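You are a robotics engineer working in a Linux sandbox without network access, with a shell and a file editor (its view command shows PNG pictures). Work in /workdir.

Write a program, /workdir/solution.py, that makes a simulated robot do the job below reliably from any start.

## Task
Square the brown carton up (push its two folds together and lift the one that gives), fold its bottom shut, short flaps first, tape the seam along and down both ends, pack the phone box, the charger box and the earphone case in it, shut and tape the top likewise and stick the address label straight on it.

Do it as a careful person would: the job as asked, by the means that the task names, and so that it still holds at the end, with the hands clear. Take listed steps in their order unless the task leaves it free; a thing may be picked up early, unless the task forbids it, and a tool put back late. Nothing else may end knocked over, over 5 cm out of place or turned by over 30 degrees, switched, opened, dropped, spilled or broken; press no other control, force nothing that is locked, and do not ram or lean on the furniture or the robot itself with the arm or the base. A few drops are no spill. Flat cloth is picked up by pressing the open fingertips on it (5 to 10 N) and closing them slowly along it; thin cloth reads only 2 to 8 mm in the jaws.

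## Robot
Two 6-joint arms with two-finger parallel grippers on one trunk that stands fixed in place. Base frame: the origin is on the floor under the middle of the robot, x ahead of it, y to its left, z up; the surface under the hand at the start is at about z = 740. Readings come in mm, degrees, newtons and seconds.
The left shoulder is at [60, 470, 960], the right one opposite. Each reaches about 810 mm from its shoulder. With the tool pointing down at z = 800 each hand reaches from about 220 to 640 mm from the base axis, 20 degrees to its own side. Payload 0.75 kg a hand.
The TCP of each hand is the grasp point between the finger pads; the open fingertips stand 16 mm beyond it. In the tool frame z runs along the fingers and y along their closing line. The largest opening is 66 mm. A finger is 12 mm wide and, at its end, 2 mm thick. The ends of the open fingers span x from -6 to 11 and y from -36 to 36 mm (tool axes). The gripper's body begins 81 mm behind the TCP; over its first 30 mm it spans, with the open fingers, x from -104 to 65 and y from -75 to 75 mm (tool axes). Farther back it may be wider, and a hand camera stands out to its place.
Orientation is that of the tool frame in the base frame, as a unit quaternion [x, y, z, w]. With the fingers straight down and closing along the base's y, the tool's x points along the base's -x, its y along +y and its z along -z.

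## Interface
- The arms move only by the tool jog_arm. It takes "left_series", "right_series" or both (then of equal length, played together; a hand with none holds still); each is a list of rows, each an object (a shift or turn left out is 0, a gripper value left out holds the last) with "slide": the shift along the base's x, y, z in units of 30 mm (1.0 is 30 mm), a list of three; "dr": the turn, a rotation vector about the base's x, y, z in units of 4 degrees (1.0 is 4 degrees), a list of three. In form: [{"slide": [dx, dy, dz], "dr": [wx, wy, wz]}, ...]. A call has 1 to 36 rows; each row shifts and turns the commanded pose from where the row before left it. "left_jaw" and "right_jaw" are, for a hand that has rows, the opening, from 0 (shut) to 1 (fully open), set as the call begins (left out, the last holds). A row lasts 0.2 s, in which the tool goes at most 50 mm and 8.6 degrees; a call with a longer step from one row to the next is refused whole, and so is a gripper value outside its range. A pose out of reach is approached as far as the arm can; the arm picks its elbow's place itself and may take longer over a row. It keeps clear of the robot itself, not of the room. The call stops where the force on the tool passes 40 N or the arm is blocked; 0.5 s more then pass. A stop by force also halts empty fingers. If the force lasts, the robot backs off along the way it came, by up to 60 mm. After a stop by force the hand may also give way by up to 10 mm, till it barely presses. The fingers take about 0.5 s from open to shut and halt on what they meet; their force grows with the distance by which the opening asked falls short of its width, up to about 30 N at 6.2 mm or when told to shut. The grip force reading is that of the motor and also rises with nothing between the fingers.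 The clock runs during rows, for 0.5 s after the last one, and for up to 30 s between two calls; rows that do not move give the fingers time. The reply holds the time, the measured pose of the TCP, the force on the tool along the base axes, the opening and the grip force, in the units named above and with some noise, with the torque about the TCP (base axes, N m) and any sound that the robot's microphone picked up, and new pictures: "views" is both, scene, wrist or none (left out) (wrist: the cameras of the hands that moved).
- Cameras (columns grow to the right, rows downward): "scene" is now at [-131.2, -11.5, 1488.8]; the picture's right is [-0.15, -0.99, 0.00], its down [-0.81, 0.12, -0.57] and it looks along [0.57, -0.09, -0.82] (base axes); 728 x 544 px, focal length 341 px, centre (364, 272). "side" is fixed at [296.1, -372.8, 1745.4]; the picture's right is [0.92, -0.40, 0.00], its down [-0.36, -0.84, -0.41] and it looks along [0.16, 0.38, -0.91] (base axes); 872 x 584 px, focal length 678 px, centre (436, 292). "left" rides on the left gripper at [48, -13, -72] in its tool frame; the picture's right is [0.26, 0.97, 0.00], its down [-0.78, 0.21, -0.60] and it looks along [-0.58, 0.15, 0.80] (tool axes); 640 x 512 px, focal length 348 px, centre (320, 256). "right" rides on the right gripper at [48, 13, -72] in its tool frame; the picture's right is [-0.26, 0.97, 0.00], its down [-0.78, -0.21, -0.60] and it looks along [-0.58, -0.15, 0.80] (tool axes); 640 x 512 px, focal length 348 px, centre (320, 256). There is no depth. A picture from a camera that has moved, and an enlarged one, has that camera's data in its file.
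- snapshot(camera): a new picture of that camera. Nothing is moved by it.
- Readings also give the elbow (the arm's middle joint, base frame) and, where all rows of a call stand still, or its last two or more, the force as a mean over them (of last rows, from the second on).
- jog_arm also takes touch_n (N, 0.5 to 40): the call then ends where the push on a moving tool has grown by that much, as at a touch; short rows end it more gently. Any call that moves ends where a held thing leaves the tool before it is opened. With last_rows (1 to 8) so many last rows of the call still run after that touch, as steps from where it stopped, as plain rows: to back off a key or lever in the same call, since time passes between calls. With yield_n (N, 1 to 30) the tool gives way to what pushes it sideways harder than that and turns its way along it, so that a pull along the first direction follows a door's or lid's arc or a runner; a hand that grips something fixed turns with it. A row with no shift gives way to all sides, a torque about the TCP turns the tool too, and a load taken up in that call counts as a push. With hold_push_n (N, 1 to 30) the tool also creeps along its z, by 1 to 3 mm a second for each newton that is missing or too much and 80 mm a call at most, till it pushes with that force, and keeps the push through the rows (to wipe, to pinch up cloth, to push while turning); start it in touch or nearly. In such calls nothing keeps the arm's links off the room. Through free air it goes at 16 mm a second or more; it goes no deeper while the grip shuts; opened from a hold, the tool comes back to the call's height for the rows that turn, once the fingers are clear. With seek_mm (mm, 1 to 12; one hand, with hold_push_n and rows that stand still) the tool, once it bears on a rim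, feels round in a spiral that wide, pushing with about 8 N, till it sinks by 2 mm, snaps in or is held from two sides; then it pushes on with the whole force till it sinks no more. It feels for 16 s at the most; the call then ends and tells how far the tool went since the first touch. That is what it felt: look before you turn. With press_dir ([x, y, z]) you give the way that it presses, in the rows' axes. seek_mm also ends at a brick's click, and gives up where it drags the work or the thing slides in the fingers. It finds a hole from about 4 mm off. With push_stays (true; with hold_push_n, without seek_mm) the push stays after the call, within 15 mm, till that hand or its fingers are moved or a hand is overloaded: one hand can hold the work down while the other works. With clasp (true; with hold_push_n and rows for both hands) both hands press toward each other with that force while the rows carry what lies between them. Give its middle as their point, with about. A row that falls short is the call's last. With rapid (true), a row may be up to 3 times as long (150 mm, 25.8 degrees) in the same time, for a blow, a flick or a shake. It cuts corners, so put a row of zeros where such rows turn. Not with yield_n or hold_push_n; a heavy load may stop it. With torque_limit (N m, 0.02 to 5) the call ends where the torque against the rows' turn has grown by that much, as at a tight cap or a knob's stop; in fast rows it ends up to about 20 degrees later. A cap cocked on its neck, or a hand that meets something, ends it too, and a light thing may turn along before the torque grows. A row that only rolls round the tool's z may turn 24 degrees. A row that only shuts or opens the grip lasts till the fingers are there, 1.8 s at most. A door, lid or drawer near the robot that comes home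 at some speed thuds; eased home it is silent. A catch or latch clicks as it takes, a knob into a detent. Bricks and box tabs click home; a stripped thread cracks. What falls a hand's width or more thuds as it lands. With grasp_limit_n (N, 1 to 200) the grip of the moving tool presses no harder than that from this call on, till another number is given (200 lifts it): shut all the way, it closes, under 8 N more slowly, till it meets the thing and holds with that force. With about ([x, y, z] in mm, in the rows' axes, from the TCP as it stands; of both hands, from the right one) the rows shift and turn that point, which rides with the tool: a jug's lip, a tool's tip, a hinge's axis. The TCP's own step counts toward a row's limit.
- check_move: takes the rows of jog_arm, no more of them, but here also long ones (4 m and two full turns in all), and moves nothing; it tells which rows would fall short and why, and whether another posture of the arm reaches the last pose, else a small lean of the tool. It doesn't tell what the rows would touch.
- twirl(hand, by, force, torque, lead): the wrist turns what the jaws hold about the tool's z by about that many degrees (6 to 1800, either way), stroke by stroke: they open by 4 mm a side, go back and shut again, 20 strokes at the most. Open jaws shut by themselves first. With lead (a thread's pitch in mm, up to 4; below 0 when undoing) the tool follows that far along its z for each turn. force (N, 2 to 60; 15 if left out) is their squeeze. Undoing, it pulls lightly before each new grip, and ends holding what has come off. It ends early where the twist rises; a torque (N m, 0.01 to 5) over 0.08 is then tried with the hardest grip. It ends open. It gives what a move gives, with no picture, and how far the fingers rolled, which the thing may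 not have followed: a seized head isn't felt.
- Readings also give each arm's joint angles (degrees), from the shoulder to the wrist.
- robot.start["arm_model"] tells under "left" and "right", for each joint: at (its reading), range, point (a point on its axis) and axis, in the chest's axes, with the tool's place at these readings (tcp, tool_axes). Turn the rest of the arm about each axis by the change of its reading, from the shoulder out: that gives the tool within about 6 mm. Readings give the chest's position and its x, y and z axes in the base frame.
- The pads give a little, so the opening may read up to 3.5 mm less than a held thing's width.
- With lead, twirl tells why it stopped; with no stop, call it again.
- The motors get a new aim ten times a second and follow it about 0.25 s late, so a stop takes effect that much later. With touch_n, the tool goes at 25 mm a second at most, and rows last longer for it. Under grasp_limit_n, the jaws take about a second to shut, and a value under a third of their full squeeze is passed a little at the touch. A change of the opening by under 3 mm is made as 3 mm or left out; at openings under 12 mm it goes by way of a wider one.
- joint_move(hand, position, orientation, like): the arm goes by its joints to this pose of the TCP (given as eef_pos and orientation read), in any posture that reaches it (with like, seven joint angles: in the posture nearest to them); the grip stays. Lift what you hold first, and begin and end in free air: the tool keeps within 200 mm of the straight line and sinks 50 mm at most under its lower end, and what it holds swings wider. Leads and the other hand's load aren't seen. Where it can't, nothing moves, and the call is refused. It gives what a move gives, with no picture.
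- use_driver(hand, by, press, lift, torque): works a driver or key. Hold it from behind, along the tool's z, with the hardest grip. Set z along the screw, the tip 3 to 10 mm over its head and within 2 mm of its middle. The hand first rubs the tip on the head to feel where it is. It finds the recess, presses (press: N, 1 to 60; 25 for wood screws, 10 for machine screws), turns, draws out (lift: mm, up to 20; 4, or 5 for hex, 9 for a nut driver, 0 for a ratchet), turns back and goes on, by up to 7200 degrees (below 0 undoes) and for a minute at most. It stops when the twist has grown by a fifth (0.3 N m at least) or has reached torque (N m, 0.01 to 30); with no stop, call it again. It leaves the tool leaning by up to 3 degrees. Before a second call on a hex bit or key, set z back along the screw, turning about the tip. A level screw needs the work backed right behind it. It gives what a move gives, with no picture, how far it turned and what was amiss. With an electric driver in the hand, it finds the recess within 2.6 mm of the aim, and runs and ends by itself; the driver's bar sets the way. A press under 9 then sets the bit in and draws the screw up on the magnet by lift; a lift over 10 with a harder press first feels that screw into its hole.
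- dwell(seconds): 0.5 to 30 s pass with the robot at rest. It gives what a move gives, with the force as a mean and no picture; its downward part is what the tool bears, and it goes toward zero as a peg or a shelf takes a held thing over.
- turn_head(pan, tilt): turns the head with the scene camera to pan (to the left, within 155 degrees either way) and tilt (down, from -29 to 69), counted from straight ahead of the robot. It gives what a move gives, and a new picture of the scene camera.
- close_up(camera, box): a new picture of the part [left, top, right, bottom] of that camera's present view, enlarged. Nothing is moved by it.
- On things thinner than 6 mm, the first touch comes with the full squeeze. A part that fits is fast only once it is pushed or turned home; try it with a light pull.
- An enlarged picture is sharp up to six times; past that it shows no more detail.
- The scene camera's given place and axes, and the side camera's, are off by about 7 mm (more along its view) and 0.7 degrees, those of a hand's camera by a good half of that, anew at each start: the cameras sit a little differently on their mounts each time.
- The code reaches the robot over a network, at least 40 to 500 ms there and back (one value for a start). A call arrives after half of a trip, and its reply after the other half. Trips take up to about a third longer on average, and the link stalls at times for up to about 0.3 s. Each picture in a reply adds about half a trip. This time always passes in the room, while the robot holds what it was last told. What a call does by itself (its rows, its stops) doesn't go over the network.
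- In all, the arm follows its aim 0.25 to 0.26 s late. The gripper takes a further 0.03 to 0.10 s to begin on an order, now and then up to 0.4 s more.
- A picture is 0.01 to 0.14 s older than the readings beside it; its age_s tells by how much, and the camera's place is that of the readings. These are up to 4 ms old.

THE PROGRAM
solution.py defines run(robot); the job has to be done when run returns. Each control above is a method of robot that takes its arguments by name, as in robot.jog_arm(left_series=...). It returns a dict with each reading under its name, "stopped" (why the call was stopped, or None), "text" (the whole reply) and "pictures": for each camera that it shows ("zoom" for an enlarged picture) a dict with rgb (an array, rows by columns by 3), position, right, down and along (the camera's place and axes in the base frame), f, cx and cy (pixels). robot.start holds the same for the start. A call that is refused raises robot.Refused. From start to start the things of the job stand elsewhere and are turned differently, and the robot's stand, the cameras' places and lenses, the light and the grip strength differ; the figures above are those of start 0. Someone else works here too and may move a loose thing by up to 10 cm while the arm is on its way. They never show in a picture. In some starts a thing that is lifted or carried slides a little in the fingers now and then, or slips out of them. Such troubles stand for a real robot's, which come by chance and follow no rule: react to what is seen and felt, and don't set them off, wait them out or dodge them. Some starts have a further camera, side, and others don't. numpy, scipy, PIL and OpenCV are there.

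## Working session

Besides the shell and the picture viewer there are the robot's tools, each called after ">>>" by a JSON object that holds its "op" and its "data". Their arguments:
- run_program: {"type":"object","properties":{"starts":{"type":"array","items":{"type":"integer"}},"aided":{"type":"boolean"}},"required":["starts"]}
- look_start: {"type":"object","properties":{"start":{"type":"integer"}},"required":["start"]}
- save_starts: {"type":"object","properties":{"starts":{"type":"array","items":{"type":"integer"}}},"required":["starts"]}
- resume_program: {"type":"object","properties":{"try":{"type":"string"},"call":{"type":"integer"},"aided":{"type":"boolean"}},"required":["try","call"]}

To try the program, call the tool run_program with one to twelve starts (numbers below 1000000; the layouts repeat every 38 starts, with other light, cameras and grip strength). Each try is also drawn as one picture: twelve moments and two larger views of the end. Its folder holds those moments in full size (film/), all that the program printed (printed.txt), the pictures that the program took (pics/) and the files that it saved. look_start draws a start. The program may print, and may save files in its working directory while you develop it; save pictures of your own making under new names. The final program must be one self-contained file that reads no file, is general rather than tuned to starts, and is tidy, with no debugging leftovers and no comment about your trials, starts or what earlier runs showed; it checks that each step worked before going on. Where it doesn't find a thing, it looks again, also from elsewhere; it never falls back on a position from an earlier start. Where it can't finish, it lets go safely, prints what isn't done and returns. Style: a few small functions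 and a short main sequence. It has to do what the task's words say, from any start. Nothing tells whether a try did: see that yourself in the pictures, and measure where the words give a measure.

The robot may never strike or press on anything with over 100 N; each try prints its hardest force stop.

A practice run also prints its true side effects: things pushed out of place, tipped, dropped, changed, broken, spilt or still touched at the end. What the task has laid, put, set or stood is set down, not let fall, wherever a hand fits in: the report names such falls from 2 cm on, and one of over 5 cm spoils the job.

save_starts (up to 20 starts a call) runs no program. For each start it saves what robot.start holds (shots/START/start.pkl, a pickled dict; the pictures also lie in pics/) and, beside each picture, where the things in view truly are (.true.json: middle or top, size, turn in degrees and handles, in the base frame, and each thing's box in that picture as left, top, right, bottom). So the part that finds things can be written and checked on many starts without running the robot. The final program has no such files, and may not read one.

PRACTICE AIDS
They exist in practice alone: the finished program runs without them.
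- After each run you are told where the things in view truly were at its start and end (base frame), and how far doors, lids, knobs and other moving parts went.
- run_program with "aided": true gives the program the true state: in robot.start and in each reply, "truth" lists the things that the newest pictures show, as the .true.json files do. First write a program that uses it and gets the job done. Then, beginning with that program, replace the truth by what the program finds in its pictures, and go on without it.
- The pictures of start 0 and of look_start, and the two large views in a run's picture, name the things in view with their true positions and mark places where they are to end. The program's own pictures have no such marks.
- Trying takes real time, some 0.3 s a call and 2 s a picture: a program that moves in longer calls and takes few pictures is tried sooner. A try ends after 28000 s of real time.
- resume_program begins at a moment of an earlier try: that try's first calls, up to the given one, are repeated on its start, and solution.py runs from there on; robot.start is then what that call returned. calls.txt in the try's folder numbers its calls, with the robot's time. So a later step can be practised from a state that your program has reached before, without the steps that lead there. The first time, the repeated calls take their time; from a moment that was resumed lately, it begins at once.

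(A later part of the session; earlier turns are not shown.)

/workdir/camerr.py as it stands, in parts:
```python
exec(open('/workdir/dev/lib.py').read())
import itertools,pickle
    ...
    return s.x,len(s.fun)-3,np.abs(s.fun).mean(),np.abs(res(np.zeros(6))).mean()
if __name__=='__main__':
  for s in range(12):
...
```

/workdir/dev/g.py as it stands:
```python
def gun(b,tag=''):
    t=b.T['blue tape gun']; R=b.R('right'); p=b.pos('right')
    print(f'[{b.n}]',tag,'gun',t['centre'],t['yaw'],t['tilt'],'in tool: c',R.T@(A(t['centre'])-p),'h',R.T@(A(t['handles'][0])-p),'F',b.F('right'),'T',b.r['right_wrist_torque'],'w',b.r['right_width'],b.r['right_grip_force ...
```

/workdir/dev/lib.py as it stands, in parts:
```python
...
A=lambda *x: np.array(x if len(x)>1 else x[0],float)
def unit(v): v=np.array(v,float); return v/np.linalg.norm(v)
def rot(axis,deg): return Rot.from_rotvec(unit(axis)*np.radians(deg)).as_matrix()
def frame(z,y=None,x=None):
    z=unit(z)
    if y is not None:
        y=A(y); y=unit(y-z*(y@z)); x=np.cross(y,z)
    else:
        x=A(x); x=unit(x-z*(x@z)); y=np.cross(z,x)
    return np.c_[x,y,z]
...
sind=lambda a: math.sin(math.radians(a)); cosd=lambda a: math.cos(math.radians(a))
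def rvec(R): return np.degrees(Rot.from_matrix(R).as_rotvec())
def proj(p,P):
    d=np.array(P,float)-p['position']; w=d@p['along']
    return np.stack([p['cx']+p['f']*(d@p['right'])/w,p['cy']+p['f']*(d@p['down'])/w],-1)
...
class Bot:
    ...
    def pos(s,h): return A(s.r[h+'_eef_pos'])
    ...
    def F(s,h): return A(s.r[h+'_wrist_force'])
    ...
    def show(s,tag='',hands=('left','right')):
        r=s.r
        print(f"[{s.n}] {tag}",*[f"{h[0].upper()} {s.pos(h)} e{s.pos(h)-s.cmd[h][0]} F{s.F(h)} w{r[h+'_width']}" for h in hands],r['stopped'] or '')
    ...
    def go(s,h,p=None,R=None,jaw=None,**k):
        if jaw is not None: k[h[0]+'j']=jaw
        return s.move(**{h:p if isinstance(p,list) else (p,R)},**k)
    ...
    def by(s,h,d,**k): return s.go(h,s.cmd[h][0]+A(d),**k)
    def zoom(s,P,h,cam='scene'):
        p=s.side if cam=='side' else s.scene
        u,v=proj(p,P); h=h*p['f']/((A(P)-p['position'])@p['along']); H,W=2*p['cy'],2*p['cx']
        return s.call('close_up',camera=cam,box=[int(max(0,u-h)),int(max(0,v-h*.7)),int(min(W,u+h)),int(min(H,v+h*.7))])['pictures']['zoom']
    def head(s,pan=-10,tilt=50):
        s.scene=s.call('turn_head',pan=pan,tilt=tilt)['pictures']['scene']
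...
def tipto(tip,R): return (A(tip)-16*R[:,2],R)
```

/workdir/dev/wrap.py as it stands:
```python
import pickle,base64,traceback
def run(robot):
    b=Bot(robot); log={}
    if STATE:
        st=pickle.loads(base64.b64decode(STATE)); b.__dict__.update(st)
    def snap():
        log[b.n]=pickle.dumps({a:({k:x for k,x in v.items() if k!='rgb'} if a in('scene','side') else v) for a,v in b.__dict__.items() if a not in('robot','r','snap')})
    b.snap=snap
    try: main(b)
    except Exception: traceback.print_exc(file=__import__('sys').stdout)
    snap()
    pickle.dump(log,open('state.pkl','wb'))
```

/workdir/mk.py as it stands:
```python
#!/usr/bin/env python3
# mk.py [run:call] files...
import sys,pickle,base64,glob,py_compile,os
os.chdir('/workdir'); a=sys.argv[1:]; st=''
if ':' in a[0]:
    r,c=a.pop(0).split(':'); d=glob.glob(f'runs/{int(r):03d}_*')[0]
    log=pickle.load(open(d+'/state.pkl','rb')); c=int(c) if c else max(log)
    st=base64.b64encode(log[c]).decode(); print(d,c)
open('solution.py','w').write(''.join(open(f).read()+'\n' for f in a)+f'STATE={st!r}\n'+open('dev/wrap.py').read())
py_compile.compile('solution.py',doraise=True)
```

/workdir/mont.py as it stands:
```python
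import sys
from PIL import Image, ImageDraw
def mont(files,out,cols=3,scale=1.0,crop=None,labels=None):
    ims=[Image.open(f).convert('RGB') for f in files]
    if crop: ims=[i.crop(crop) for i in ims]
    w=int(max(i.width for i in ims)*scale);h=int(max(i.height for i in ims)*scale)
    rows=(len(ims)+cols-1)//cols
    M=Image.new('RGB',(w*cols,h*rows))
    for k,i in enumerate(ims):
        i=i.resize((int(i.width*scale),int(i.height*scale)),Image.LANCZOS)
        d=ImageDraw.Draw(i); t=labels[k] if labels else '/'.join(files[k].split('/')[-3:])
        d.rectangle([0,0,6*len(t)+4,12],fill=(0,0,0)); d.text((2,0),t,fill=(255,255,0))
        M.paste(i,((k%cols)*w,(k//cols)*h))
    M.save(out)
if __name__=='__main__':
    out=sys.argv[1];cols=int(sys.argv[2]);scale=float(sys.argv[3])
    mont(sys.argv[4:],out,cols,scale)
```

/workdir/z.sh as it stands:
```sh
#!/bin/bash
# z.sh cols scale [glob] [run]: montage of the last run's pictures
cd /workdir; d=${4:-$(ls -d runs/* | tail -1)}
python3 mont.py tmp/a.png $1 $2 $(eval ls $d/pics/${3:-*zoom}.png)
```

>>> {"op": "resume_program", "data": {"try": "runs/010_start25", "call": 19, "aided": true}}

```text
start 25: the program ran to its end; ended at 71 s after 23 calls; force stops 0; side effects: post gun is still touched; picture: runs/011_start25/film.png
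truly, at the start (base frame, mm): brown carton middle [430.0, -145.0, 742.0], turned -90.0 degrees; phone box middle [320.0, 80.0, 757.0], turned -88.0 degrees; brown carton inside top [388.0, -145.0, 818.0], turned -90.0 degrees; charger box middle [396.0, 152.0, 757.0], turned 4.0 degrees; earphone case middle [604.0, -40.0, 752.0], turned -114.0 degrees; address label middle [585.0, 80.0, 815.0], turned -90.0 degrees; brown carton back wall middle [430.0, -295.0, 751.0], turned to 178.0 degrees (shut 90.0, open 0.0); brown carton back top flap middle [516.0, -295.0, 751.0], turned to 0.0 degrees (shut 90.0, open 0.0); brown carton back bottom flap middle [344.0, -295.0, 751.0], turned to 0.0 degrees (shut 90.0, open 0.0); brown carton front top flap middle [516.0, -145.0, 742.0], turned to 0.0 degrees (shut 90.0, open 0.0); brown carton left wall middle [430.0, -110.0, 748.0], turned to 2.0 degrees (shut 90.0, open 0.0); brown carton left top flap middle [512.0, -110.0, 748.0], turned to 0.0 degrees (shut 90.0, open 0.0); brown carton front bottom flap middle [344.0, -145.0, 742.0], turned to 0.0 degrees (shut 90.0, open 0.0); brown carton left bottom flap middle [348.0, -110.0, 748.0], turned to 0.0 degrees (shut 90.0, open 0.0); blue tape gun middle [464.0, -543.0, 769.0], turned 5.0 degrees; yellow test lead middle [325.0, 336.0, 743.0]
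truly, at the end (base frame, mm): brown carton middle [442.0, -137.0, 742.0], turned -97.0 degrees; phone box middle [320.0, 80.0, 757.0], turned -88.0 degrees; brown carton inside top [400.0, -132.0, 818.0], turned -97.0 degrees; charger box middle [396.0, 152.0, 757.0], turned 4.0 degrees; earphone case middle [607.0, -40.0, 752.0], turned -114.0 degrees; address label middle [585.0, 80.0, 815.0], turned -90.0 degrees; blue tape gun middle [405.0, -442.0, 915.0], turned 113.0 degrees; brown carton back wall middle [423.0, -286.0, 751.0], turned to 178.0 degrees (shut 90.0, open 0.0); brown carton back bottom flap middle [338.0, -275.0, 751.0], turned to 0.0 degrees (shut 90.0, open 0.0); brown carton back top flap middle [509.0, -296.0, 751.0], turned to 0.0 degrees (shut 90.0, open 0.0); yellow test lead middle [325.0, 336.0, 743.0]; white test lead middle [430.0, 339.0, 742.0]; yellow banana plug middle [303.0, 483.0, 746.0], turned 0.0 degrees; yellow banana plug middle [347.0, 483.0, 746.0], turned 0.0 degrees; white usb plug middle [408.0, 481.0, 744.0], turned 0.0 degrees; white usb plug middle [452.0, 481.0, 744.0], turned 0.0 degrees
truly, parts that move: brown carton back wall turns from 90 (shut) to 0 (open) degrees: 178 at the start, 178 to 178 on the way, 178 at the end; brown carton back top flap turns from 90 (shut) to 0 (open) degrees: 0 at the start, 0 to 0 on the way, 0 at the end; brown carton back bottom flap turns from 90 (shut) to 0 (open) degrees: 0 at the start, 0 to 0 on the way, 0 at the end; brown carton front top flap turns from 90 (shut) to 0 (open) degrees: 0 at the start, 0 to 0 on the way, -0 at the end; brown carton left wall turns from 90 (shut) to 0 (open) degrees: 2 at the start, 2 to 2 on the way, 2 at the end; brown carton left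 top flap turns from 90 (shut) to 0 (open) degrees: 0 at the start, 0 to 0 on the way, 0 at the end; brown carton front bottom flap turns from 90 (shut) to 0 (open) degrees: 0 at the start, 0 to 0 on the way, -0 at the end; brown carton left bottom flap turns from 90 (shut) to 0 (open) degrees: 0 at the start, 0 to 0 on the way, 0 at the end
8 in tool: c [-39.7  20.4  30.5] h [ 31.7   0.4 -28.4] F [-1.9  0.2 -1.6] T [0.16, 0.16, 0.14] w 21.7 31.7 e [-1.3 -0.2 -1.8]
[23] down gun [558.0, -440.0, 903.0] 85.0 98 in tool: c [-39.8  20.3  30.6] h [ 32.3   0.1 -28.9] F [-0.1 -0.4 -0.8] T [0.15, 0.16, 0.11] w 21.7 32.1 e [-1.1 -0.2 -0.6]
[24] down gun [558.0, -440.0, 896.0] 85.0 98 in tool: c [-39.9  19.7  30.7] h [ 30.9  -0.3 -29. ] F [-0.3 -0.3  0.9] T [0.15, 0.17, 0.09] w 21.7 32.3 e [-0.6 -0.3 -0.5]
[25] down gun [559.0, -441.0, 895.0] 86.0 98 in tool: c [-39.4  19.7  30.5] h [ 31.7  -0.1 -28.9] F [ 1.6 -1.3  6. ] T [-0.2, 0.34, 0.14] w 21.7 32.0 e [ 0.3 -1.5  4.9]
[26] down gun [560.0, -441.0, 895.0] 89.0 98 in tool: c [-39.5  19.   29.4] h [ 32.6   0.4 -28.7] F [ 2.  -1.2 11.8] T [-0.09, 0.58, 0.24] w 21.7 31.5 e [ 1.9 -0.8 11.4]
[27] down gun [562.0, -440.0, 894.0] 92.0 97 in tool: c [-39.8  19.1  29.5] h [ 33.7   0.7 -28.4] F [ 2.2 -1.3 17.1] T [0.03, 0.7, 0.27] w 21.7 31.8 e [ 3.7 -0.1 17.6]
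[30] drag gun [540.0, -438.0, 895.0] 82.0 96 in tool: c [-40.5  19.3  27.5] h [ 35.3   0.4 -27.3] F [ 8.4 -2.9 16.4] T [0.21, 0.38, 0.07] w 21.7 31.7 e [ 5.7  3.5 17.8]
[31] drag gun [517.0, -438.0, 895.0] 80.0 96 in tool: c [-40.4  19.5  26.9] h [ 36.   -0.2 -26.9] F [ 8.2 -2.5 16. ] T [0.3, 0.32, 0.01] w 21.7 32.2 e [ 7.4  3.9 17.4]
[32] drag gun [492.0, -437.0, 895.0] 75.0 95 in tool: c [-40.5  19.5  26.5] h [ 36.6  -0.  -26.4] F [ 6.  -1.1 17.6] T [0.21, 0.27, -0.03] w 21.7 32.2 e [ 7.3  5.2 17.2]
[33] drag gun [467.0, -438.0, 895.0] 78.0 95 in tool: c [-40.1  20.2  26.3] h [ 36.8   0.1 -26.7] F [ 8.6 -2.3 17. ] T [0.31, 0.29, -0.01] w 21.7 32.1 e [ 6.9  4.3 16.9]
[34] drag gun [442.0, -438.0, 895.0] 80.0 95 in tool: c [-39.9  19.9  26.4] h [ 36.9   0.5 -26.5] F [ 8.2 -1.  16.5] T [0.27, 0.38, 0.01] w 21.7 31.8 e [ 7.3  4.1 16.9]
[35] drag gun [417.0, -438.0, 895.0] 80.0 94 in tool: c [-39.6  19.8  25.9] h [ 37.7   0.2 -26.1] F [ 6.8 -1.8 18.2] T [0.29, 0.38, -0.02] w 21.7 32.2 e [ 7.5  4.4 16.4]
[38] up gun [410.0, -441.0, 894.0] 96.0 93 in tool: c [-40.6  19.5  24.9] h [ 36.7   1.2 -26.2] F [ 4.8 -0.9 -0.4] T [-0.04, 0.09, -0.2] w 21.7 32.6 e [1.7 3.2 1.1]
[39] up gun [404.0, -442.0, 899.0] 114.0 93 in tool: c [-40.9  19.5  25.3] h [ 37.4   0.7 -25.7] F [  2.8   0.9 -10.6] T [-0.07, -0.06, -0.25] w 21.7 32.1 e [-3.5  2.1 -8.2]
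[40] up gun [405.0, -442.0, 915.0] 114.0 93 in tool: c [-40.9  19.8  25.4] h [ 36.9   1.  -26.4] F [  1.9   0.5 -10.9] T [-0.06, -0.06, -0.18] w 21.7 32.3 e [-2.8  2.  -7.1]
```

```bash
cd /workdir; ./z.sh 2 0.7; d=$(ls -d runs/* | tail -1); ls $d $d/pics; head -c 1500 $d/printed.txt; tail -3 $d/calls.txt
```

```text
runs/011_start25:
calls.txt
film
film.png
pics
printed.txt
solution.py
state.pkl

runs/011_start25/pics:
025_zoom.json
025_zoom.png
037_zoom.json
037_zoom.png
038_zoom.json
038_zoom.png
047_zoom.json
047_zoom.png
048_zoom.json
048_zoom.png
053_zoom.json
053_zoom.png
054_zoom.json
054_zoom.png
[20]  gun [555.0, -440.0, 920.0] 88.0 98 in tool: c [-39.4  20.   30.2] h [ 31.3   0.3 -29.4] F [-11.5   3.   -4.1] T [-0.03, -0.02, -0.21] w 21.7 32.3 e [-3.5 -0.1 -5. ]
[21] down gun [557.0, -440.0, 915.0] 86.0 98 in tool: c [-39.9  20.7  31.2] h [ 31.6  -0.5 -29.2] F [-2.7 -0.2 -1.3] T [0.17, 0.19, 0.12] w 21.7 32.2 e [-2.5 -0.6 -2.2]
[22] down gun [558.0, -440.0, 909.0] 86.0 98 in tool: c [-39.7  20.4  30.5] h [ 31.7   0.4 -28.4] F [-1.9  0.2 -1.6] T [0.16, 0.16, 0.14] w 21.7 31.7 e [-1.3 -0.2 -1.8]
[23] down gun [558.0, -440.0, 903.0] 85.0 98 in tool: c [-39.8  20.3  30.6] h [ 32.3   0.1 -28.9] F [-0.1 -0.4 -0.8] T [0.15, 0.16, 0.11] w 21.7 32.1 e [-1.1 -0.2 -0.6]
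[24] down gun [558.0, -440.0, 896.0] 85.0 98 in tool: c [-39.9  19.7  30.7] h [ 30.9  -0.3 -29. ] F [-0.3 -0.3  0.9] T [0.15, 0.17, 0.09] w 21.7 32.3 e [-0.6 -0.3 -0.5]
[25] down gun [559.0, -441.0, 895.0] 86.0 98 in tool: c [-39.4  19.7  30.5] h [ 31.7  -0.1 -28.9] F [ 1.6 -1.3  6. ] T [-0.2, 0.34, 0.14] w 21.7 32.0 e [ 0.3 -1.5  4.9]
[26] down gun [560.0, -441.0, 895.0] 89.0 98 in tool: c [-39.5  19.   29.4] h [ 32.6   0.4 -28.7] F [ 2.  -1.2 11.8] T [-0.09, 0.58, 0.24] w 21.7 31.5 e [ 1.9 -0.8 11.4]
[27] down gun [562.0, -440.0, 894.0] 92.0 97 in tool: c [-39.8  19.1  29.5] h [ 33.7   0.7 -28.4] F [ 2.2 -1.3 17.1] T [0.03, 0.7, 0.27] w 21.7 31.8 e [ 3.7 -0.1 17.6]
[30] drag gun [540.0, -438.0, 895.0] 82.0 96 in tool: c [-40.5  19.3  27.5] h [ 35.3   0.4 -27.3] F [ 8.4 -2.9 16.4] T [0.21, 0.38, 0.07] w 21.7 340 69.3 s jog_arm
41 69.7 s close_up
42 70.2 s close_up
```

View /workdir/tmp/a.png

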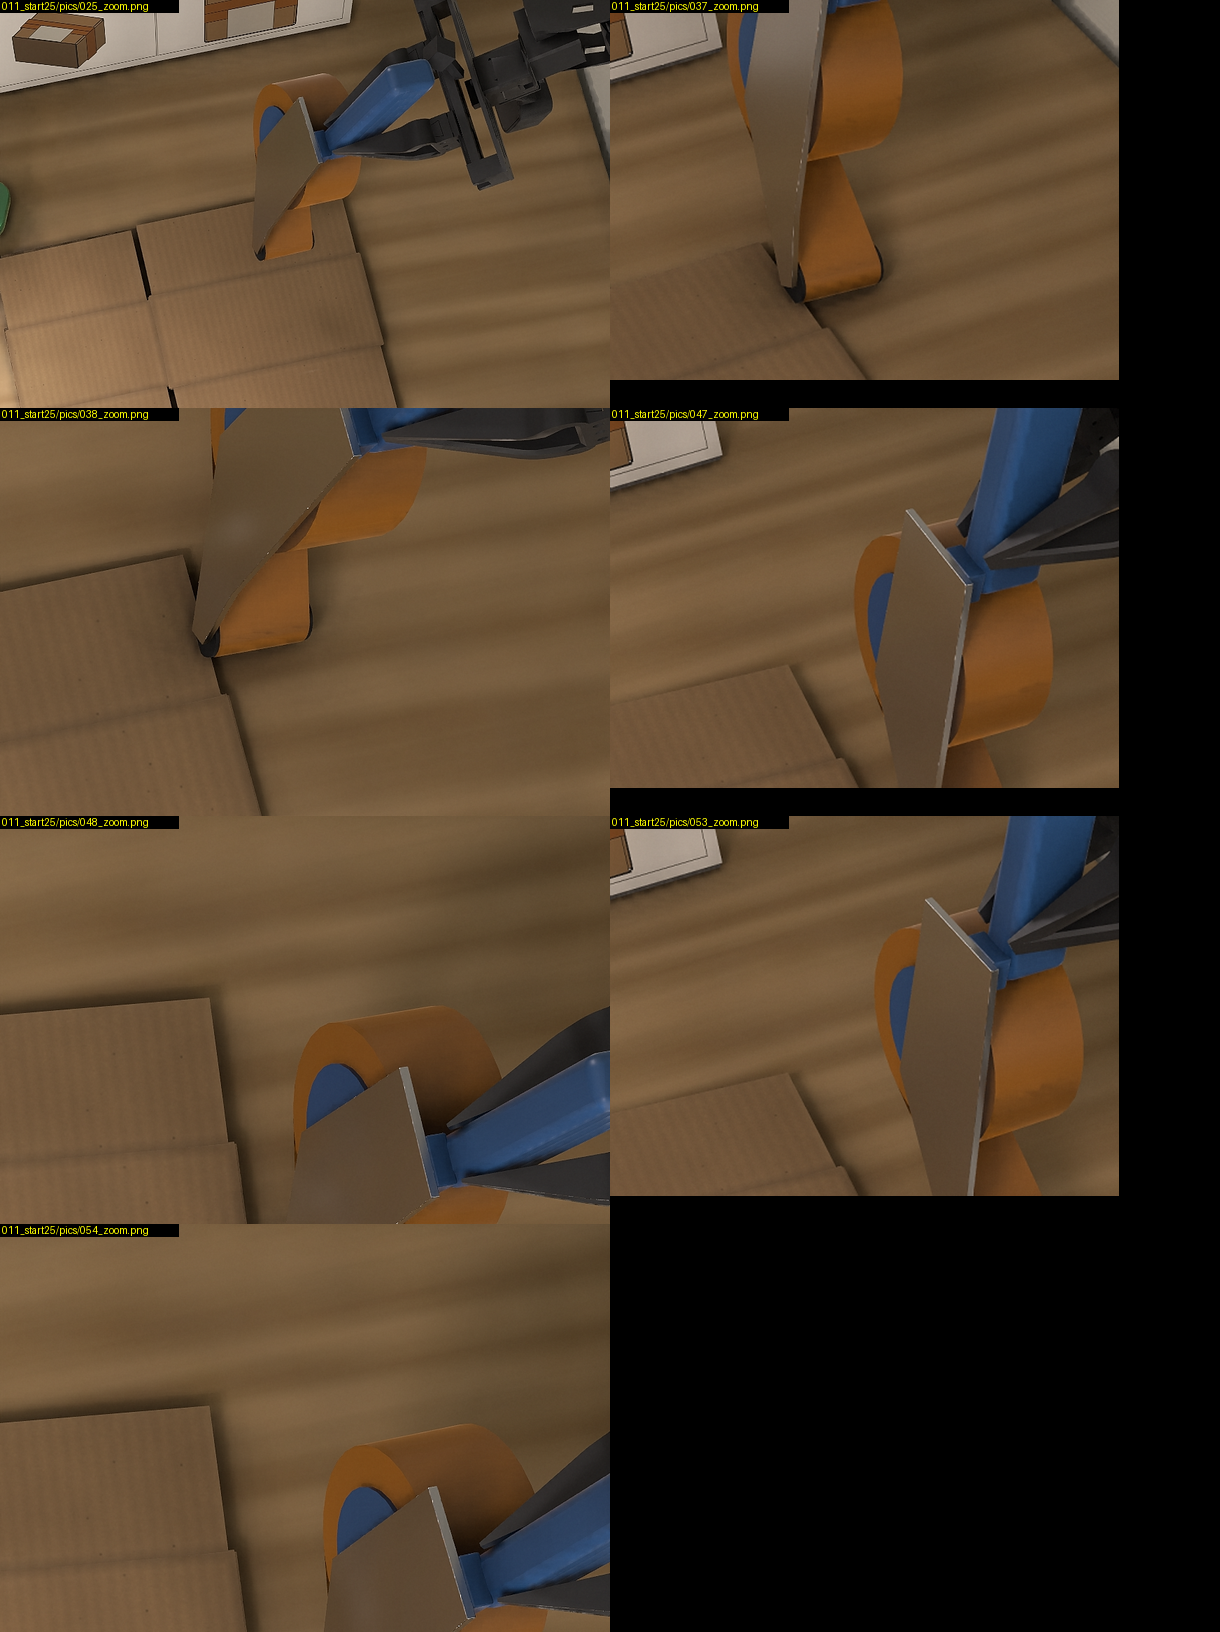

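```bash
cd /workdir; cat > dev/e5.py <<'E'
def main(b):
    RL=frame((0.3,-0.6,-1),x=(0,1,-1))
    b.go('left',*tipto((430,-80,800),RL),jaw=1)
    b.go('left',*tipto((430,-80,742),RL),v=10); b.show()
    R=rot(X,-6)@b.cmd['right'][1]
    b.go('right',(520,-290,975),R,rest=1); gun(b)
    for i in range(3):
        b.by('right',(0,0,-12),v=4,rest=2); gun(b,'down')
    b.head(-20,50)
    def look():
        b.zoom((470,-290,790),170,'side')
    look()
    for i in range(3):
        b.by('right',(-45,0,0),v=5,rest=2); gun(b,'drag')
    look()
    for i in range(3):
        b.by('right',(0,0,20),v=5,rest=2); gun(b,'up')
    look()
    b.by('right',(0,-60,40),v=5,rest=2); gun(b,'up')
    look(); b.zoom((470,-290,790),170)
E
./mk.py 10: dev/lib.py dev/g.py dev/e5.py
```

```text
runs/010_start25 19
```

>>> {"op": "resume_program", "data": {"try": "runs/010_start25", "call": 19, "aided": true}}

```text
start 25: the program ran to its end; ended at 72 s after 19 calls; force stops 0; side effects: post carton left is still touched; post gun is still touched; picture: runs/012_start25/film.png
truly, at the start (base frame, mm): brown carton middle [430.0, -145.0, 742.0], turned -90.0 degrees; phone box middle [320.0, 80.0, 757.0], turned -88.0 degrees; brown carton inside top [388.0, -145.0, 818.0], turned -90.0 degrees; charger box middle [396.0, 152.0, 757.0], turned 4.0 degrees; earphone case middle [604.0, -40.0, 752.0], turned -114.0 degrees; address label middle [585.0, 80.0, 815.0], turned -90.0 degrees; brown carton back wall middle [430.0, -295.0, 751.0], turned to 178.0 degrees (shut 90.0, open 0.0); brown carton back top flap middle [516.0, -295.0, 751.0], turned to 0.0 degrees (shut 90.0, open 0.0); brown carton back bottom flap middle [344.0, -295.0, 751.0], turned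 to 0.0 degrees (shut 90.0, open 0.0); brown carton front top flap middle [516.0, -145.0, 742.0], turned to 0.0 degrees (shut 90.0, open 0.0); brown carton left wall middle [430.0, -110.0, 748.0], turned to 2.0 degrees (shut 90.0, open 0.0); brown carton left top flap middle [512.0, -110.0, 748.0], turned to 0.0 degrees (shut 90.0, open 0.0); brown carton front bottom flap middle [344.0, -145.0, 742.0], turned to 0.0 degrees (shut 90.0, open 0.0); brown carton left bottom flap middle [348.0, -110.0, 748.0], turned to 0.0 degrees (shut 90.0, open 0.0); blue tape gun middle [464.0, -543.0, 769.0], turned 5.0 degrees; yellow test lead middle [325.0, 336.0, 743.0]
truly, at the end (base frame, mm): phone box middle [320.0, 80.0, 757.0], turned -88.0 degrees; brown carton inside top [394.0, -156.0, 818.0], turned -90.0 degrees; charger box middle [396.0, 152.0, 757.0], turned 4.0 degrees; earphone case middle [604.0, -40.0, 752.0], turned -114.0 degrees; address label middle [585.0, 80.0, 815.0], turned -90.0 degrees; brown carton left wall middle [436.0, -121.0, 748.0], turned to 2.0 degrees (shut 90.0, open 0.0); blue tape gun middle [401.0, -352.0, 980.0], turned -131.0 degrees; brown carton left bottom flap middle [354.0, -120.0, 748.0], turned to 0.0 degrees (shut 90.0, open 0.0); brown carton left top flap middle [519.0, -121.0, 748.0], turned to 0.0 degrees (shut 90.0, open 0.0); brown carton front bottom flap middle [350.0, -156.0, 742.0], turned to 0.0 degrees (shut 90.0, open 0.0); brown carton front top flap middle [522.0, -156.0, 742.0], turned to 0.0 degrees (shut 90.0, open 0.0); brown carton back wall middle [435.0, -306.0, 751.0], turned to 178.0 degrees (shut 90.0, open 0.0); brown carton back bottom flap middle [349.0, -305.0, 751.0], turned to 0.5 degrees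 (shut 90.0, open 0.0); label feeder middle [611.0, 80.0, 777.0], turned -90.0 degrees; brown carton back top flap middle [522.0, -306.0, 751.0], turned to 0.5 degrees (shut 90.0, open 0.0); white test lead middle [430.0, 339.0, 742.0]
truly, parts that move: brown carton back wall turns from 90 (shut) to 0 (open) degrees: 178 at the start, 178 to 178 on the way, 178 at the end; brown carton back top flap turns from 90 (shut) to 0 (open) degrees: 0 at the start, 0 to 0.5 on the way, 0.5 at the end; brown carton back bottom flap turns from 90 (shut) to 0 (open) degrees: 0 at the start, 0 to 0.6 on the way, 0.5 at the end; brown carton front top flap turns from 90 (shut) to 0 (open) degrees: 0 at the start, 0 to 0 on the way, 0 at the end; brown carton left wall turns from 90 (shut) to 0 (open) degrees: 2 at the start, 2 to 2 on the way, 2 at the end; brown carton left top flap turns from 90 (shut) to 0 (open) degrees: 0 at the start, 0 to 0 on the way, 0 at the end; brown carton front bottom flap turns from 90 (shut) to 0 (open) degrees: 0 at the start, 0 to 0 on the way, 0 at the end; brown carton left bottom flap turns from 90 (shut) to 0 (open) degrees: 0 at the start, 0 to 0 on the way, 0 at the end
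[21]  L [427.8 -75.7 775.3] e[ 1.8 -3.7 20. ] F[-6.4 11.2 18.8] w65.8 R [ 517.9 -331.1 1015.6] e[-2.1 -1.1 -4.4] F[-1.7  0.1 -2.2] w21.7 
[22]  gun [538.0, -292.0, 924.0] 66.0 91 in tool: c [-40.3  19.7  30.3] h [ 31.2  -0.1 -28.7] F [-2.3 -0.4 -1.5] T [0.17, 0.19, 0.14] w 21.7 32.3 e [-0.7 -1.3 -0.2]
[23] down gun [537.0, -293.0, 911.0] 70.0 91 in tool: c [-40.5  19.3  30.5] h [ 31.3  -1.  -29.5] F [0.6 0.2 0. ] T [-0.06, 0.23, 0.23] w 21.7 32.0 e [-1.  -2.  -0.8]
[24] down gun [539.0, -292.0, 907.0] 84.0 91 in tool: c [-40.4  19.1  29.6] h [ 31.9  -0.2 -28.2] F [ 0.3 -0.3  7.4] T [-0.22, 0.44, 0.22] w 21.7 32.0 e [ 1.2 -0.8  6.5]
[25] down gun [540.0, -289.0, 906.0] -173.0 90 in tool: c [-41.2  18.2  27.9] h [ 33.4  -0.7 -27. ] F [ 2.2 -0.6 14.2] T [-0.16, 0.58, 0.22] w 21.7 32.0 e [ 2.9  3.2 17.1]
[28] drag gun [500.0, -291.0, 906.0] -40.0 90 in tool: c [-41.3  18.8  27.6] h [ 34.7   0.4 -27.4] F [ 9.2 -0.9 16. ] T [0.04, 0.52, 0.16] w 21.7 31.8 e [ 7.   1.2 16.9]
[29] drag gun [454.0, -291.0, 906.0] -168.0 90 in tool: c [-40.6  18.5  27.7] h [ 35.2  -0.3 -27.3] F [ 7.5 -0.8 15.9] T [0.07, 0.47, 0.13] w 21.7 32.4 e [ 6.5  0.8 16.5]
[30] drag gun [410.0, -290.0, 905.0] -170.0 90 in tool: c [-40.7  19.3  27.8] h [ 35.   -0.2 -27.1] F [ 7.1 -1.1 15.1] T [0.23, 0.57, 0.15] w 21.7 32.2 e [ 7.1  1.8 15.8]
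[32] up gun [401.0, -293.0, 905.0] -128.0 88 in tool: c [-41.1  19.5  27.4] h [ 34.8   0.8 -27. ] F [ 4.8  1.  -4.6] T [0.08, 0.04, -0.22] w 21.7 32.0 e [-1.5  0.4 -4. ]
[33] up gun [398.0, -294.0, 918.0] -127.0 88 in tool: c [-41.4  18.5  27.7] h [ 34.1   0.2 -27.1] F [  2.2  -0.4 -11. ] T [0.04, -0.04, -0.16] w 21.7 31.8 e [ -3.2  -0.4 -10.5]
[34] up gun [400.0, -294.0, 939.0] -127.0 88 in tool: c [-41.3  18.3  27.1] h [ 34.1  -0.  -27.9] F [ 1.8  1.3 -9.9] T [0.03, -0.05, -0.21] w 21.7 32.0 e [ -1.    0.1 -10. ]
[36] up gun [401.0, -352.0, 979.0] -132.0 88 in tool: c [-41.7  18.8  28.3] h [ 33.5   0.4 -26.9] F [ 2.9  0.2 -9.2] T [0.02, -0.07, -0.21] w 21.7 31.8 e [-0.4  1.  -8.9]
```

```bash
cd /workdir; cat > z.sh <<'E'
#!/bin/bash
# z.sh cols scale [regex] [skip]: montage of the last run's pictures
cd /workdir; d=${RUN:-$(ls -d runs/* | tail -1)}
python3 mont.py tmp/a.png $1 $2 $(ls $d/pics/*.png | grep -E "${3:-zoom}" | grep -v /000_ | tail -n ${4:-100})
E
./z.sh 3 0.6 zoom 5
```

```text
(no output)
```

View /workdir/tmp/a.png

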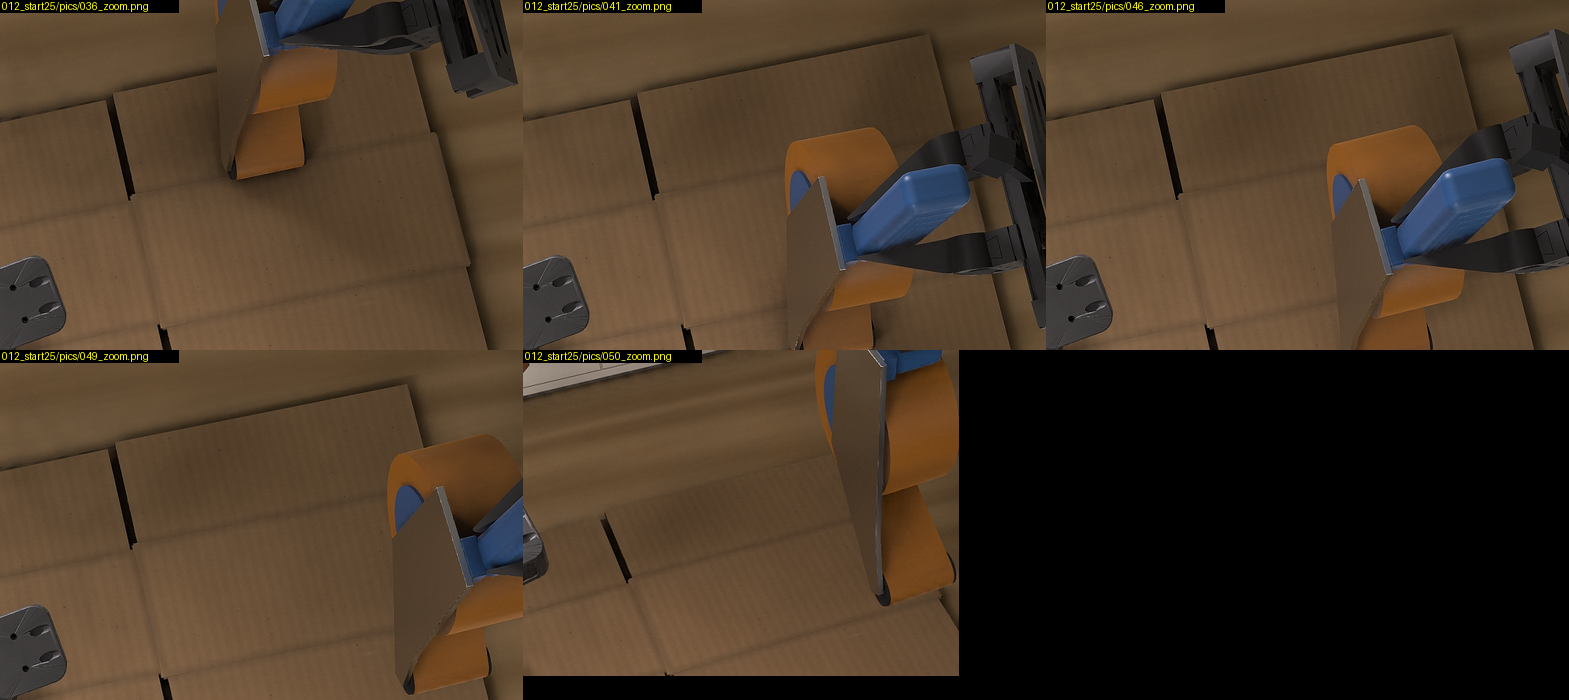

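```bash
cd /workdir; cat >> dev/g.py <<'E'
from scipy.optimize import least_squares
G_HANDLE=A(-93.8,-16.9,0); G_ROLLER=A(141.5,-50.5,0)
def true_gun(b,G0):
    t=b.T['blue tape gun']; c=A(t['centre']); h=A(t['handles'][0])
    def res(w):
        G=Rot.from_rotvec(w).as_matrix()@G0; hz=math.hypot(G[0,0],G[1,0])
        dy=(math.degrees(math.atan2(G[1,0],G[0,0]))-t['yaw']+180)%360-180
        return np.r_[c+G@G_HANDLE-h,2*(math.degrees(math.acos(np.clip(G[2,2],-1,1)))-t['tilt']),2*hz*dy,w*10]
    G=Rot.from_rotvec(least_squares(res,np.zeros(3)).x).as_matrix()@G0
    return c+G@G_ROLLER,G
def gun_frame(t,alpha):
    """travel t, handle leaning forward by alpha from upright"""
    t=unit(t); u=-Z*cosd(alpha)-t*sind(alpha); w=np.cross(Z,t)
    return np.c_[u,np.cross(w,u),w]
def grip_from_truth(b,G0=None):
    R=b.R('right'); p=b.pos('right')
    r,G=true_gun(b,R@b.grip[1] if G0 is None else G0)
    b.grip=(R.T@(r-p),R.T@G); return r,G
def gun_pose(b,r,G):
    R=G@b.grip[1].T; return (A(r)-R@b.grip[0],R)
def gshow(b,tag=''):
    R=b.R('right'); p=b.pos('right'); r,G=true_gun(b,R@b.grip[1])
    print(f'[{b.n}]',tag,'roller',r,'dev',r-p-R@b.grip[0],rvec(G@(R@b.grip[1]).T),'F',b.F('right'),'T',b.r['right_wrist_torque'],'e',p-b.cmd['right'][0],'w',b.r['right_width'], [l for l in b.r['text'].split('\n') if 'sound' in l or 'heard' in l] or '')
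E
cat > dev/e5.py <<'E'
def main(b):
    RL=frame((0.3,-0.6,-1),x=(0,1,-1))
    b.go('left',*tipto((430,-80,800),RL),jaw=1)
    b.go('left',*tipto((430,-80,745),RL),v=10)
    grip_from_truth(b,gun_frame(-X,0)); print(b.grip)
    for y,al in ((-370,60),(-300,-30),(-230,80)):
        G=gun_frame(-X,al)
        b.go('right',*gun_pose(b,(530,y,810),G),rest=1); grip_from_truth(b)
        b.go('right',*gun_pose(b,(530,y,790),G),v=10); gshow(b)
        b.go('right',*gun_pose(b,(530,y,745),G),v=5,rest=3); gshow(b,'press')
        b.go('right',*gun_pose(b,(430,y,745),G),v=5); gshow(b,'drag')
        b.go('right',*gun_pose(b,(420,y,810),G),v=5); gshow(b,'up')
        b.zoom((470,-290,790),170,'side')
E
./mk.py 10: dev/lib.py dev/g.py dev/e5.py
```

```text
runs/010_start25 19
```

>>> {"op": "resume_program", "data": {"try": "runs/010_start25", "call": 19, "aided": true}}

```text
start 25: the program ran to its end; ended at 88 s after 20 calls; force stops 0; side effects: post carton left is still touched; post gun is still touched; picture: runs/013_start25/film.png
truly, at the start (base frame, mm): brown carton middle [430.0, -145.0, 742.0], turned -90.0 degrees; phone box middle [320.0, 80.0, 757.0], turned -88.0 degrees; brown carton inside top [388.0, -145.0, 818.0], turned -90.0 degrees; charger box middle [396.0, 152.0, 757.0], turned 4.0 degrees; earphone case middle [604.0, -40.0, 752.0], turned -114.0 degrees; address label middle [585.0, 80.0, 815.0], turned -90.0 degrees; brown carton back wall middle [430.0, -295.0, 751.0], turned to 178.0 degrees (shut 90.0, open 0.0); brown carton back top flap middle [516.0, -295.0, 751.0], turned to 0.0 degrees (shut 90.0, open 0.0); brown carton back bottom flap middle [344.0, -295.0, 751.0], turned to 0.0 degrees (shut 90.0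, open 0.0); brown carton front top flap middle [516.0, -145.0, 742.0], turned to 0.0 degrees (shut 90.0, open 0.0); brown carton left wall middle [430.0, -110.0, 748.0], turned to 2.0 degrees (shut 90.0, open 0.0); brown carton left top flap middle [512.0, -110.0, 748.0], turned to 0.0 degrees (shut 90.0, open 0.0); brown carton front bottom flap middle [344.0, -145.0, 742.0], turned to 0.0 degrees (shut 90.0, open 0.0); brown carton left bottom flap middle [348.0, -110.0, 748.0], turned to 0.0 degrees (shut 90.0, open 0.0); blue tape gun middle [464.0, -543.0, 769.0], turned 5.0 degrees; yellow test lead middle [325.0, 336.0, 743.0]
truly, at the end (base frame, mm): brown carton middle [436.0, -156.0, 742.0], turned -90.0 degrees; phone box middle [320.0, 80.0, 757.0], turned -88.0 degrees; brown carton inside top [394.0, -155.0, 818.0], turned -90.0 degrees; charger box middle [396.0, 152.0, 757.0], turned 4.0 degrees; earphone case middle [604.0, -40.0, 752.0], turned -114.0 degrees; address label middle [585.0, 80.0, 815.0], turned -90.0 degrees; brown carton left wall middle [436.0, -120.0, 748.0], turned to 2.0 degrees (shut 90.0, open 0.0); blue tape gun middle [335.0, -248.0, 835.0], turned -3.0 degrees; brown carton left bottom flap middle [353.0, -120.0, 748.0], turned to 0.0 degrees (shut 90.0, open 0.0); brown carton left top flap middle [518.0, -121.0, 748.0], turned to 0.0 degrees (shut 90.0, open 0.0); brown carton back bottom flap middle [349.0, -305.0, 751.0], turned to 0.5 degrees (shut 90.0, open 0.0); brown carton front bottom flap middle [349.0, -155.0, 742.0], turned to 0.0 degrees (shut 90.0, open 0.0); brown carton front top flap middle [522.0, -156.0, 742.0], turned to 0.0 degrees (shut 90.0, open 0.0); brown carton right bottom flap middle [353.0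, -340.0, 744.0], turned to -0.0 degrees (shut 90.0, open 0.0); brown carton back wall middle [435.0, -305.0, 751.0], turned to 178.0 degrees (shut 90.0, open 0.0); label feeder middle [611.0, 80.0, 777.0], turned -90.0 degrees
truly, parts that move: brown carton back wall turns from 90 (shut) to 0 (open) degrees: 178 at the start, 178 to 178 on the way, 178 at the end; brown carton back top flap turns from 90 (shut) to 0 (open) degrees: 0 at the start, 0 to 0.6 on the way, 0.5 at the end; brown carton back bottom flap turns from 90 (shut) to 0 (open) degrees: 0 at the start, 0 to 0.5 on the way, 0.5 at the end; brown carton front top flap turns from 90 (shut) to 0 (open) degrees: 0 at the start, 0 to 0 on the way, 0 at the end; brown carton left wall turns from 90 (shut) to 0 (open) degrees: 2 at the start, 2 to 2 on the way, 2 at the end; brown carton left top flap turns from 90 (shut) to 0 (open) degrees: 0 at the start, 0 to 0 on the way, 0 at the end; brown carton front bottom flap turns from 90 (shut) to 0 (open) degrees: 0 at the start, 0 to 0 on the way, 0 at the end; brown carton left bottom flap turns from 90 (shut) to 0 (open) degrees: 0 at the start, 0 to 0 on the way, 0 at the end
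(array([-153.1,  -24.6,  118.8]), array([[-0.8,  0.1, -0.6],
       [ 0. ,  1. ,  0.1],
       [ 0.6,  0. , -0.8]]))
[23]  roller [ 527.  -374.3  790.6] dev [ 2.5 -1.3  2.1] [-0.3 -0.9  0.1] F [ 0.5 -1.8  1.2] T [0.16, 0.31, 0.19] e [-1.   0.3  4. ] w 21.7 
[24] press roller [ 539.8 -373.7  765.3] dev [ 5.  -0.1  5.7] [ 0.7 -2.2 -0.1] F [-2.6 -1.   7.2] T [-0.1, -0.65, -0.01] e [0.2 0.7 8.6] w 21.7 
[25] drag roller [ 447.1 -376.2  764.7] dev [ 7.8 -0.4  7.8] [ 0.8 -3.1 -0.1] F [ 3.6 -0.1  2.1] T [-0.1, -0.52, -0.12] e [ 5.  -0.6  6.1] w 22.0 
[26] up roller [ 418.1 -367.3  806.6] dev [4.4 2.8 3.9] [ 0.6 -1.8  0.6] F [  1.9   0.2 -11.4] T [-0.07, 0.3, -0.17] e [-1.   2.7 -0.9] w 21.7 
UNREACH right [ 624.3 -303.8  962.8] -22
UNREACH right [ 657.8 -297.4  958.7] -60
[29]  roller [ 512.5 -316.8  764.4] dev [10.1 -2.2 10.3] [ 0.3 -1.6  1.4] F [17.4  0.3 -2.5] T [0.05, 0.62, 0.14] e [-45.3 -10.3 -23. ] w 21.7 
UNREACH right [ 663.6 -296.   947.3] -59
[30] press roller [ 475.  -318.8  764.8] dev [-17.8 -13.6  39.3] [-6.1 10.3 -0.9] F [21.8 -0.5  4.1] T [0.1, 1.46, -0.01] e [-47.5  -7.1 -11.5] w 24.8 
UNREACH right [ 658.6 -296.   907.3] -49
[31] drag roller [ 376.5 -326.7  767.5] dev [-21.6 -17.4  45.2] [-8.3 11.8 -1.1] F [14.4  0.  -1. ] T [-0.02, 0.97, 0.15] e [-47.9  -8.4 -10.7] w 25.2 
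[32] up roller [ 403.5 -306.9  782.3] dev [ 6.4  7.9 14.1] [3.1 0.4 1.3] F [ 3.2  0.8 -9.9] T [0.07, -0.2, -0.22] e [-47.   -8.7 -24.8] w 22.0 
[35]  roller [ 495.5 -244.4  804.2] dev [-0.4 -0.7  0.6] [ 0.6 -0.3 -0.2] F [-3.8  1.4  0.2] T [0.2, 0.18, -0.09] e [-37.7  -9.7   1.1] w 21.7 
[36] press roller [ 497.2 -245.9  768.6] dev [ 0.1 -1.4  0.1] [ 0.8 -0.1 -0.5] F [-8.2 -7.2 26.1] T [-3.37, 1.41, -0.66] e [-37.1 -11.2   8.7] w 21.7 
[37] drag roller [ 479.9 -254.9  785.2] dev [ 1.1 -4.  -2.8] [ 0.3  0.6 -0.9] F [14.2  0.7 13.8] T [-1.7, 0.11, 1.05] e [ 41.1 -12.1   9.5] w 21.7 
[38] up roller [ 474.3 -253.3  778.8] dev [ 0.1 -2.9 -3.1] [ 0.5  0.8 -0.6] F [9.7 0.2 3.4] T [-0.97, -0.04, 0.73] e [ 47.3 -12.4 -56.2] w 21.7
```

```bash
cd /workdir; ./z.sh 3 0.6 zoom 3
```

```text
(no output)
```

View /workdir/tmp/a.png

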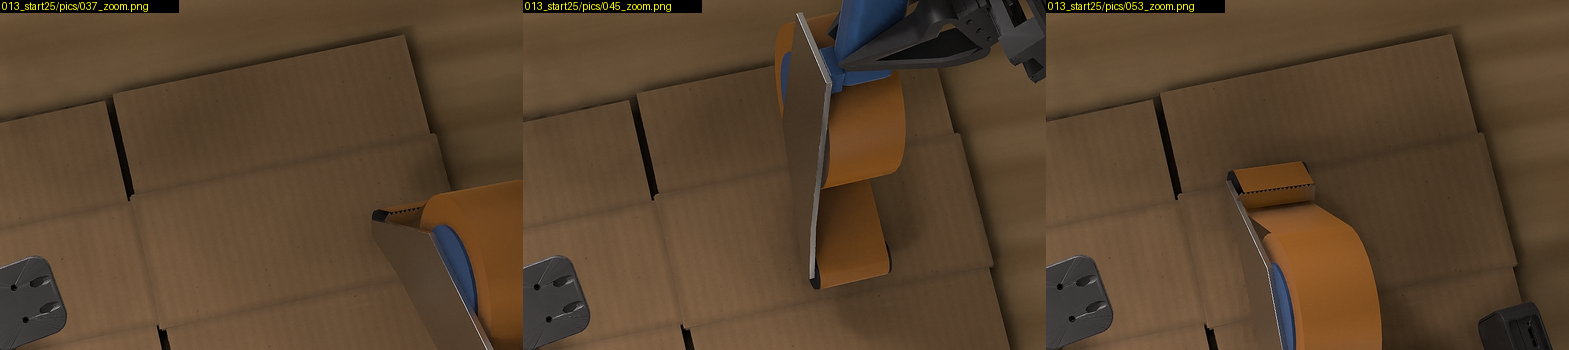

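```bash
cd /workdir
cat > ortho.py <<'E'
exec(open('/workdir/dev/lib.py').read())
import pickle
from PIL import Image
def ortho(p,z=740,x0=150,x1=850,y0=-750,y1=350,s=2.):
    xs=np.arange(x1,x0,-s); ys=np.arange(y1,y0,-s); P=np.stack(np.broadcast_arrays(xs[:,None],ys[None],z),-1)
    uv=proj(p,P).astype(np.float32); return cv2.remap(p['rgb'],uv[...,0],uv[...,1],cv2.INTER_LINEAR)
if __name__=='__main__':
    import sys
    ims=[]
    for s in map(int,sys.argv[1:]):
        d=pickle.load(open(f'shots/{s}/start.pkl','rb')); im=ortho(d['pictures']['side'],s=2.5)
        im=np.clip(255*(im/255.)**0.7,0,255).astype(np.uint8)
        for x in range(200,850,100): cv2.line(im,(0,int((850-x)/2.5)),(999,int((850-x)/2.5)),(0,255,255) if x==400 else (0,120,120),1)
        for y in range(-700,350,100): cv2.line(im,(int((350-y)/2.5),0),(int((350-y)/2.5),999),(0,255,255) if y==0 else (0,120,120),1)
        cv2.putText(im,str(s),(4,18),0,0.6,(255,255,0),2); ims.append(im)
    Image.fromarray(np.vstack([np.hstack(ims[i:i+4]) for i in range(0,len(ims),4)])).save('tmp/a.png')
E
python3 ortho.py 25 0 3 6 8 15 17 19 23 27 34 37 14 28 10 13
```

```text
(no output)
```

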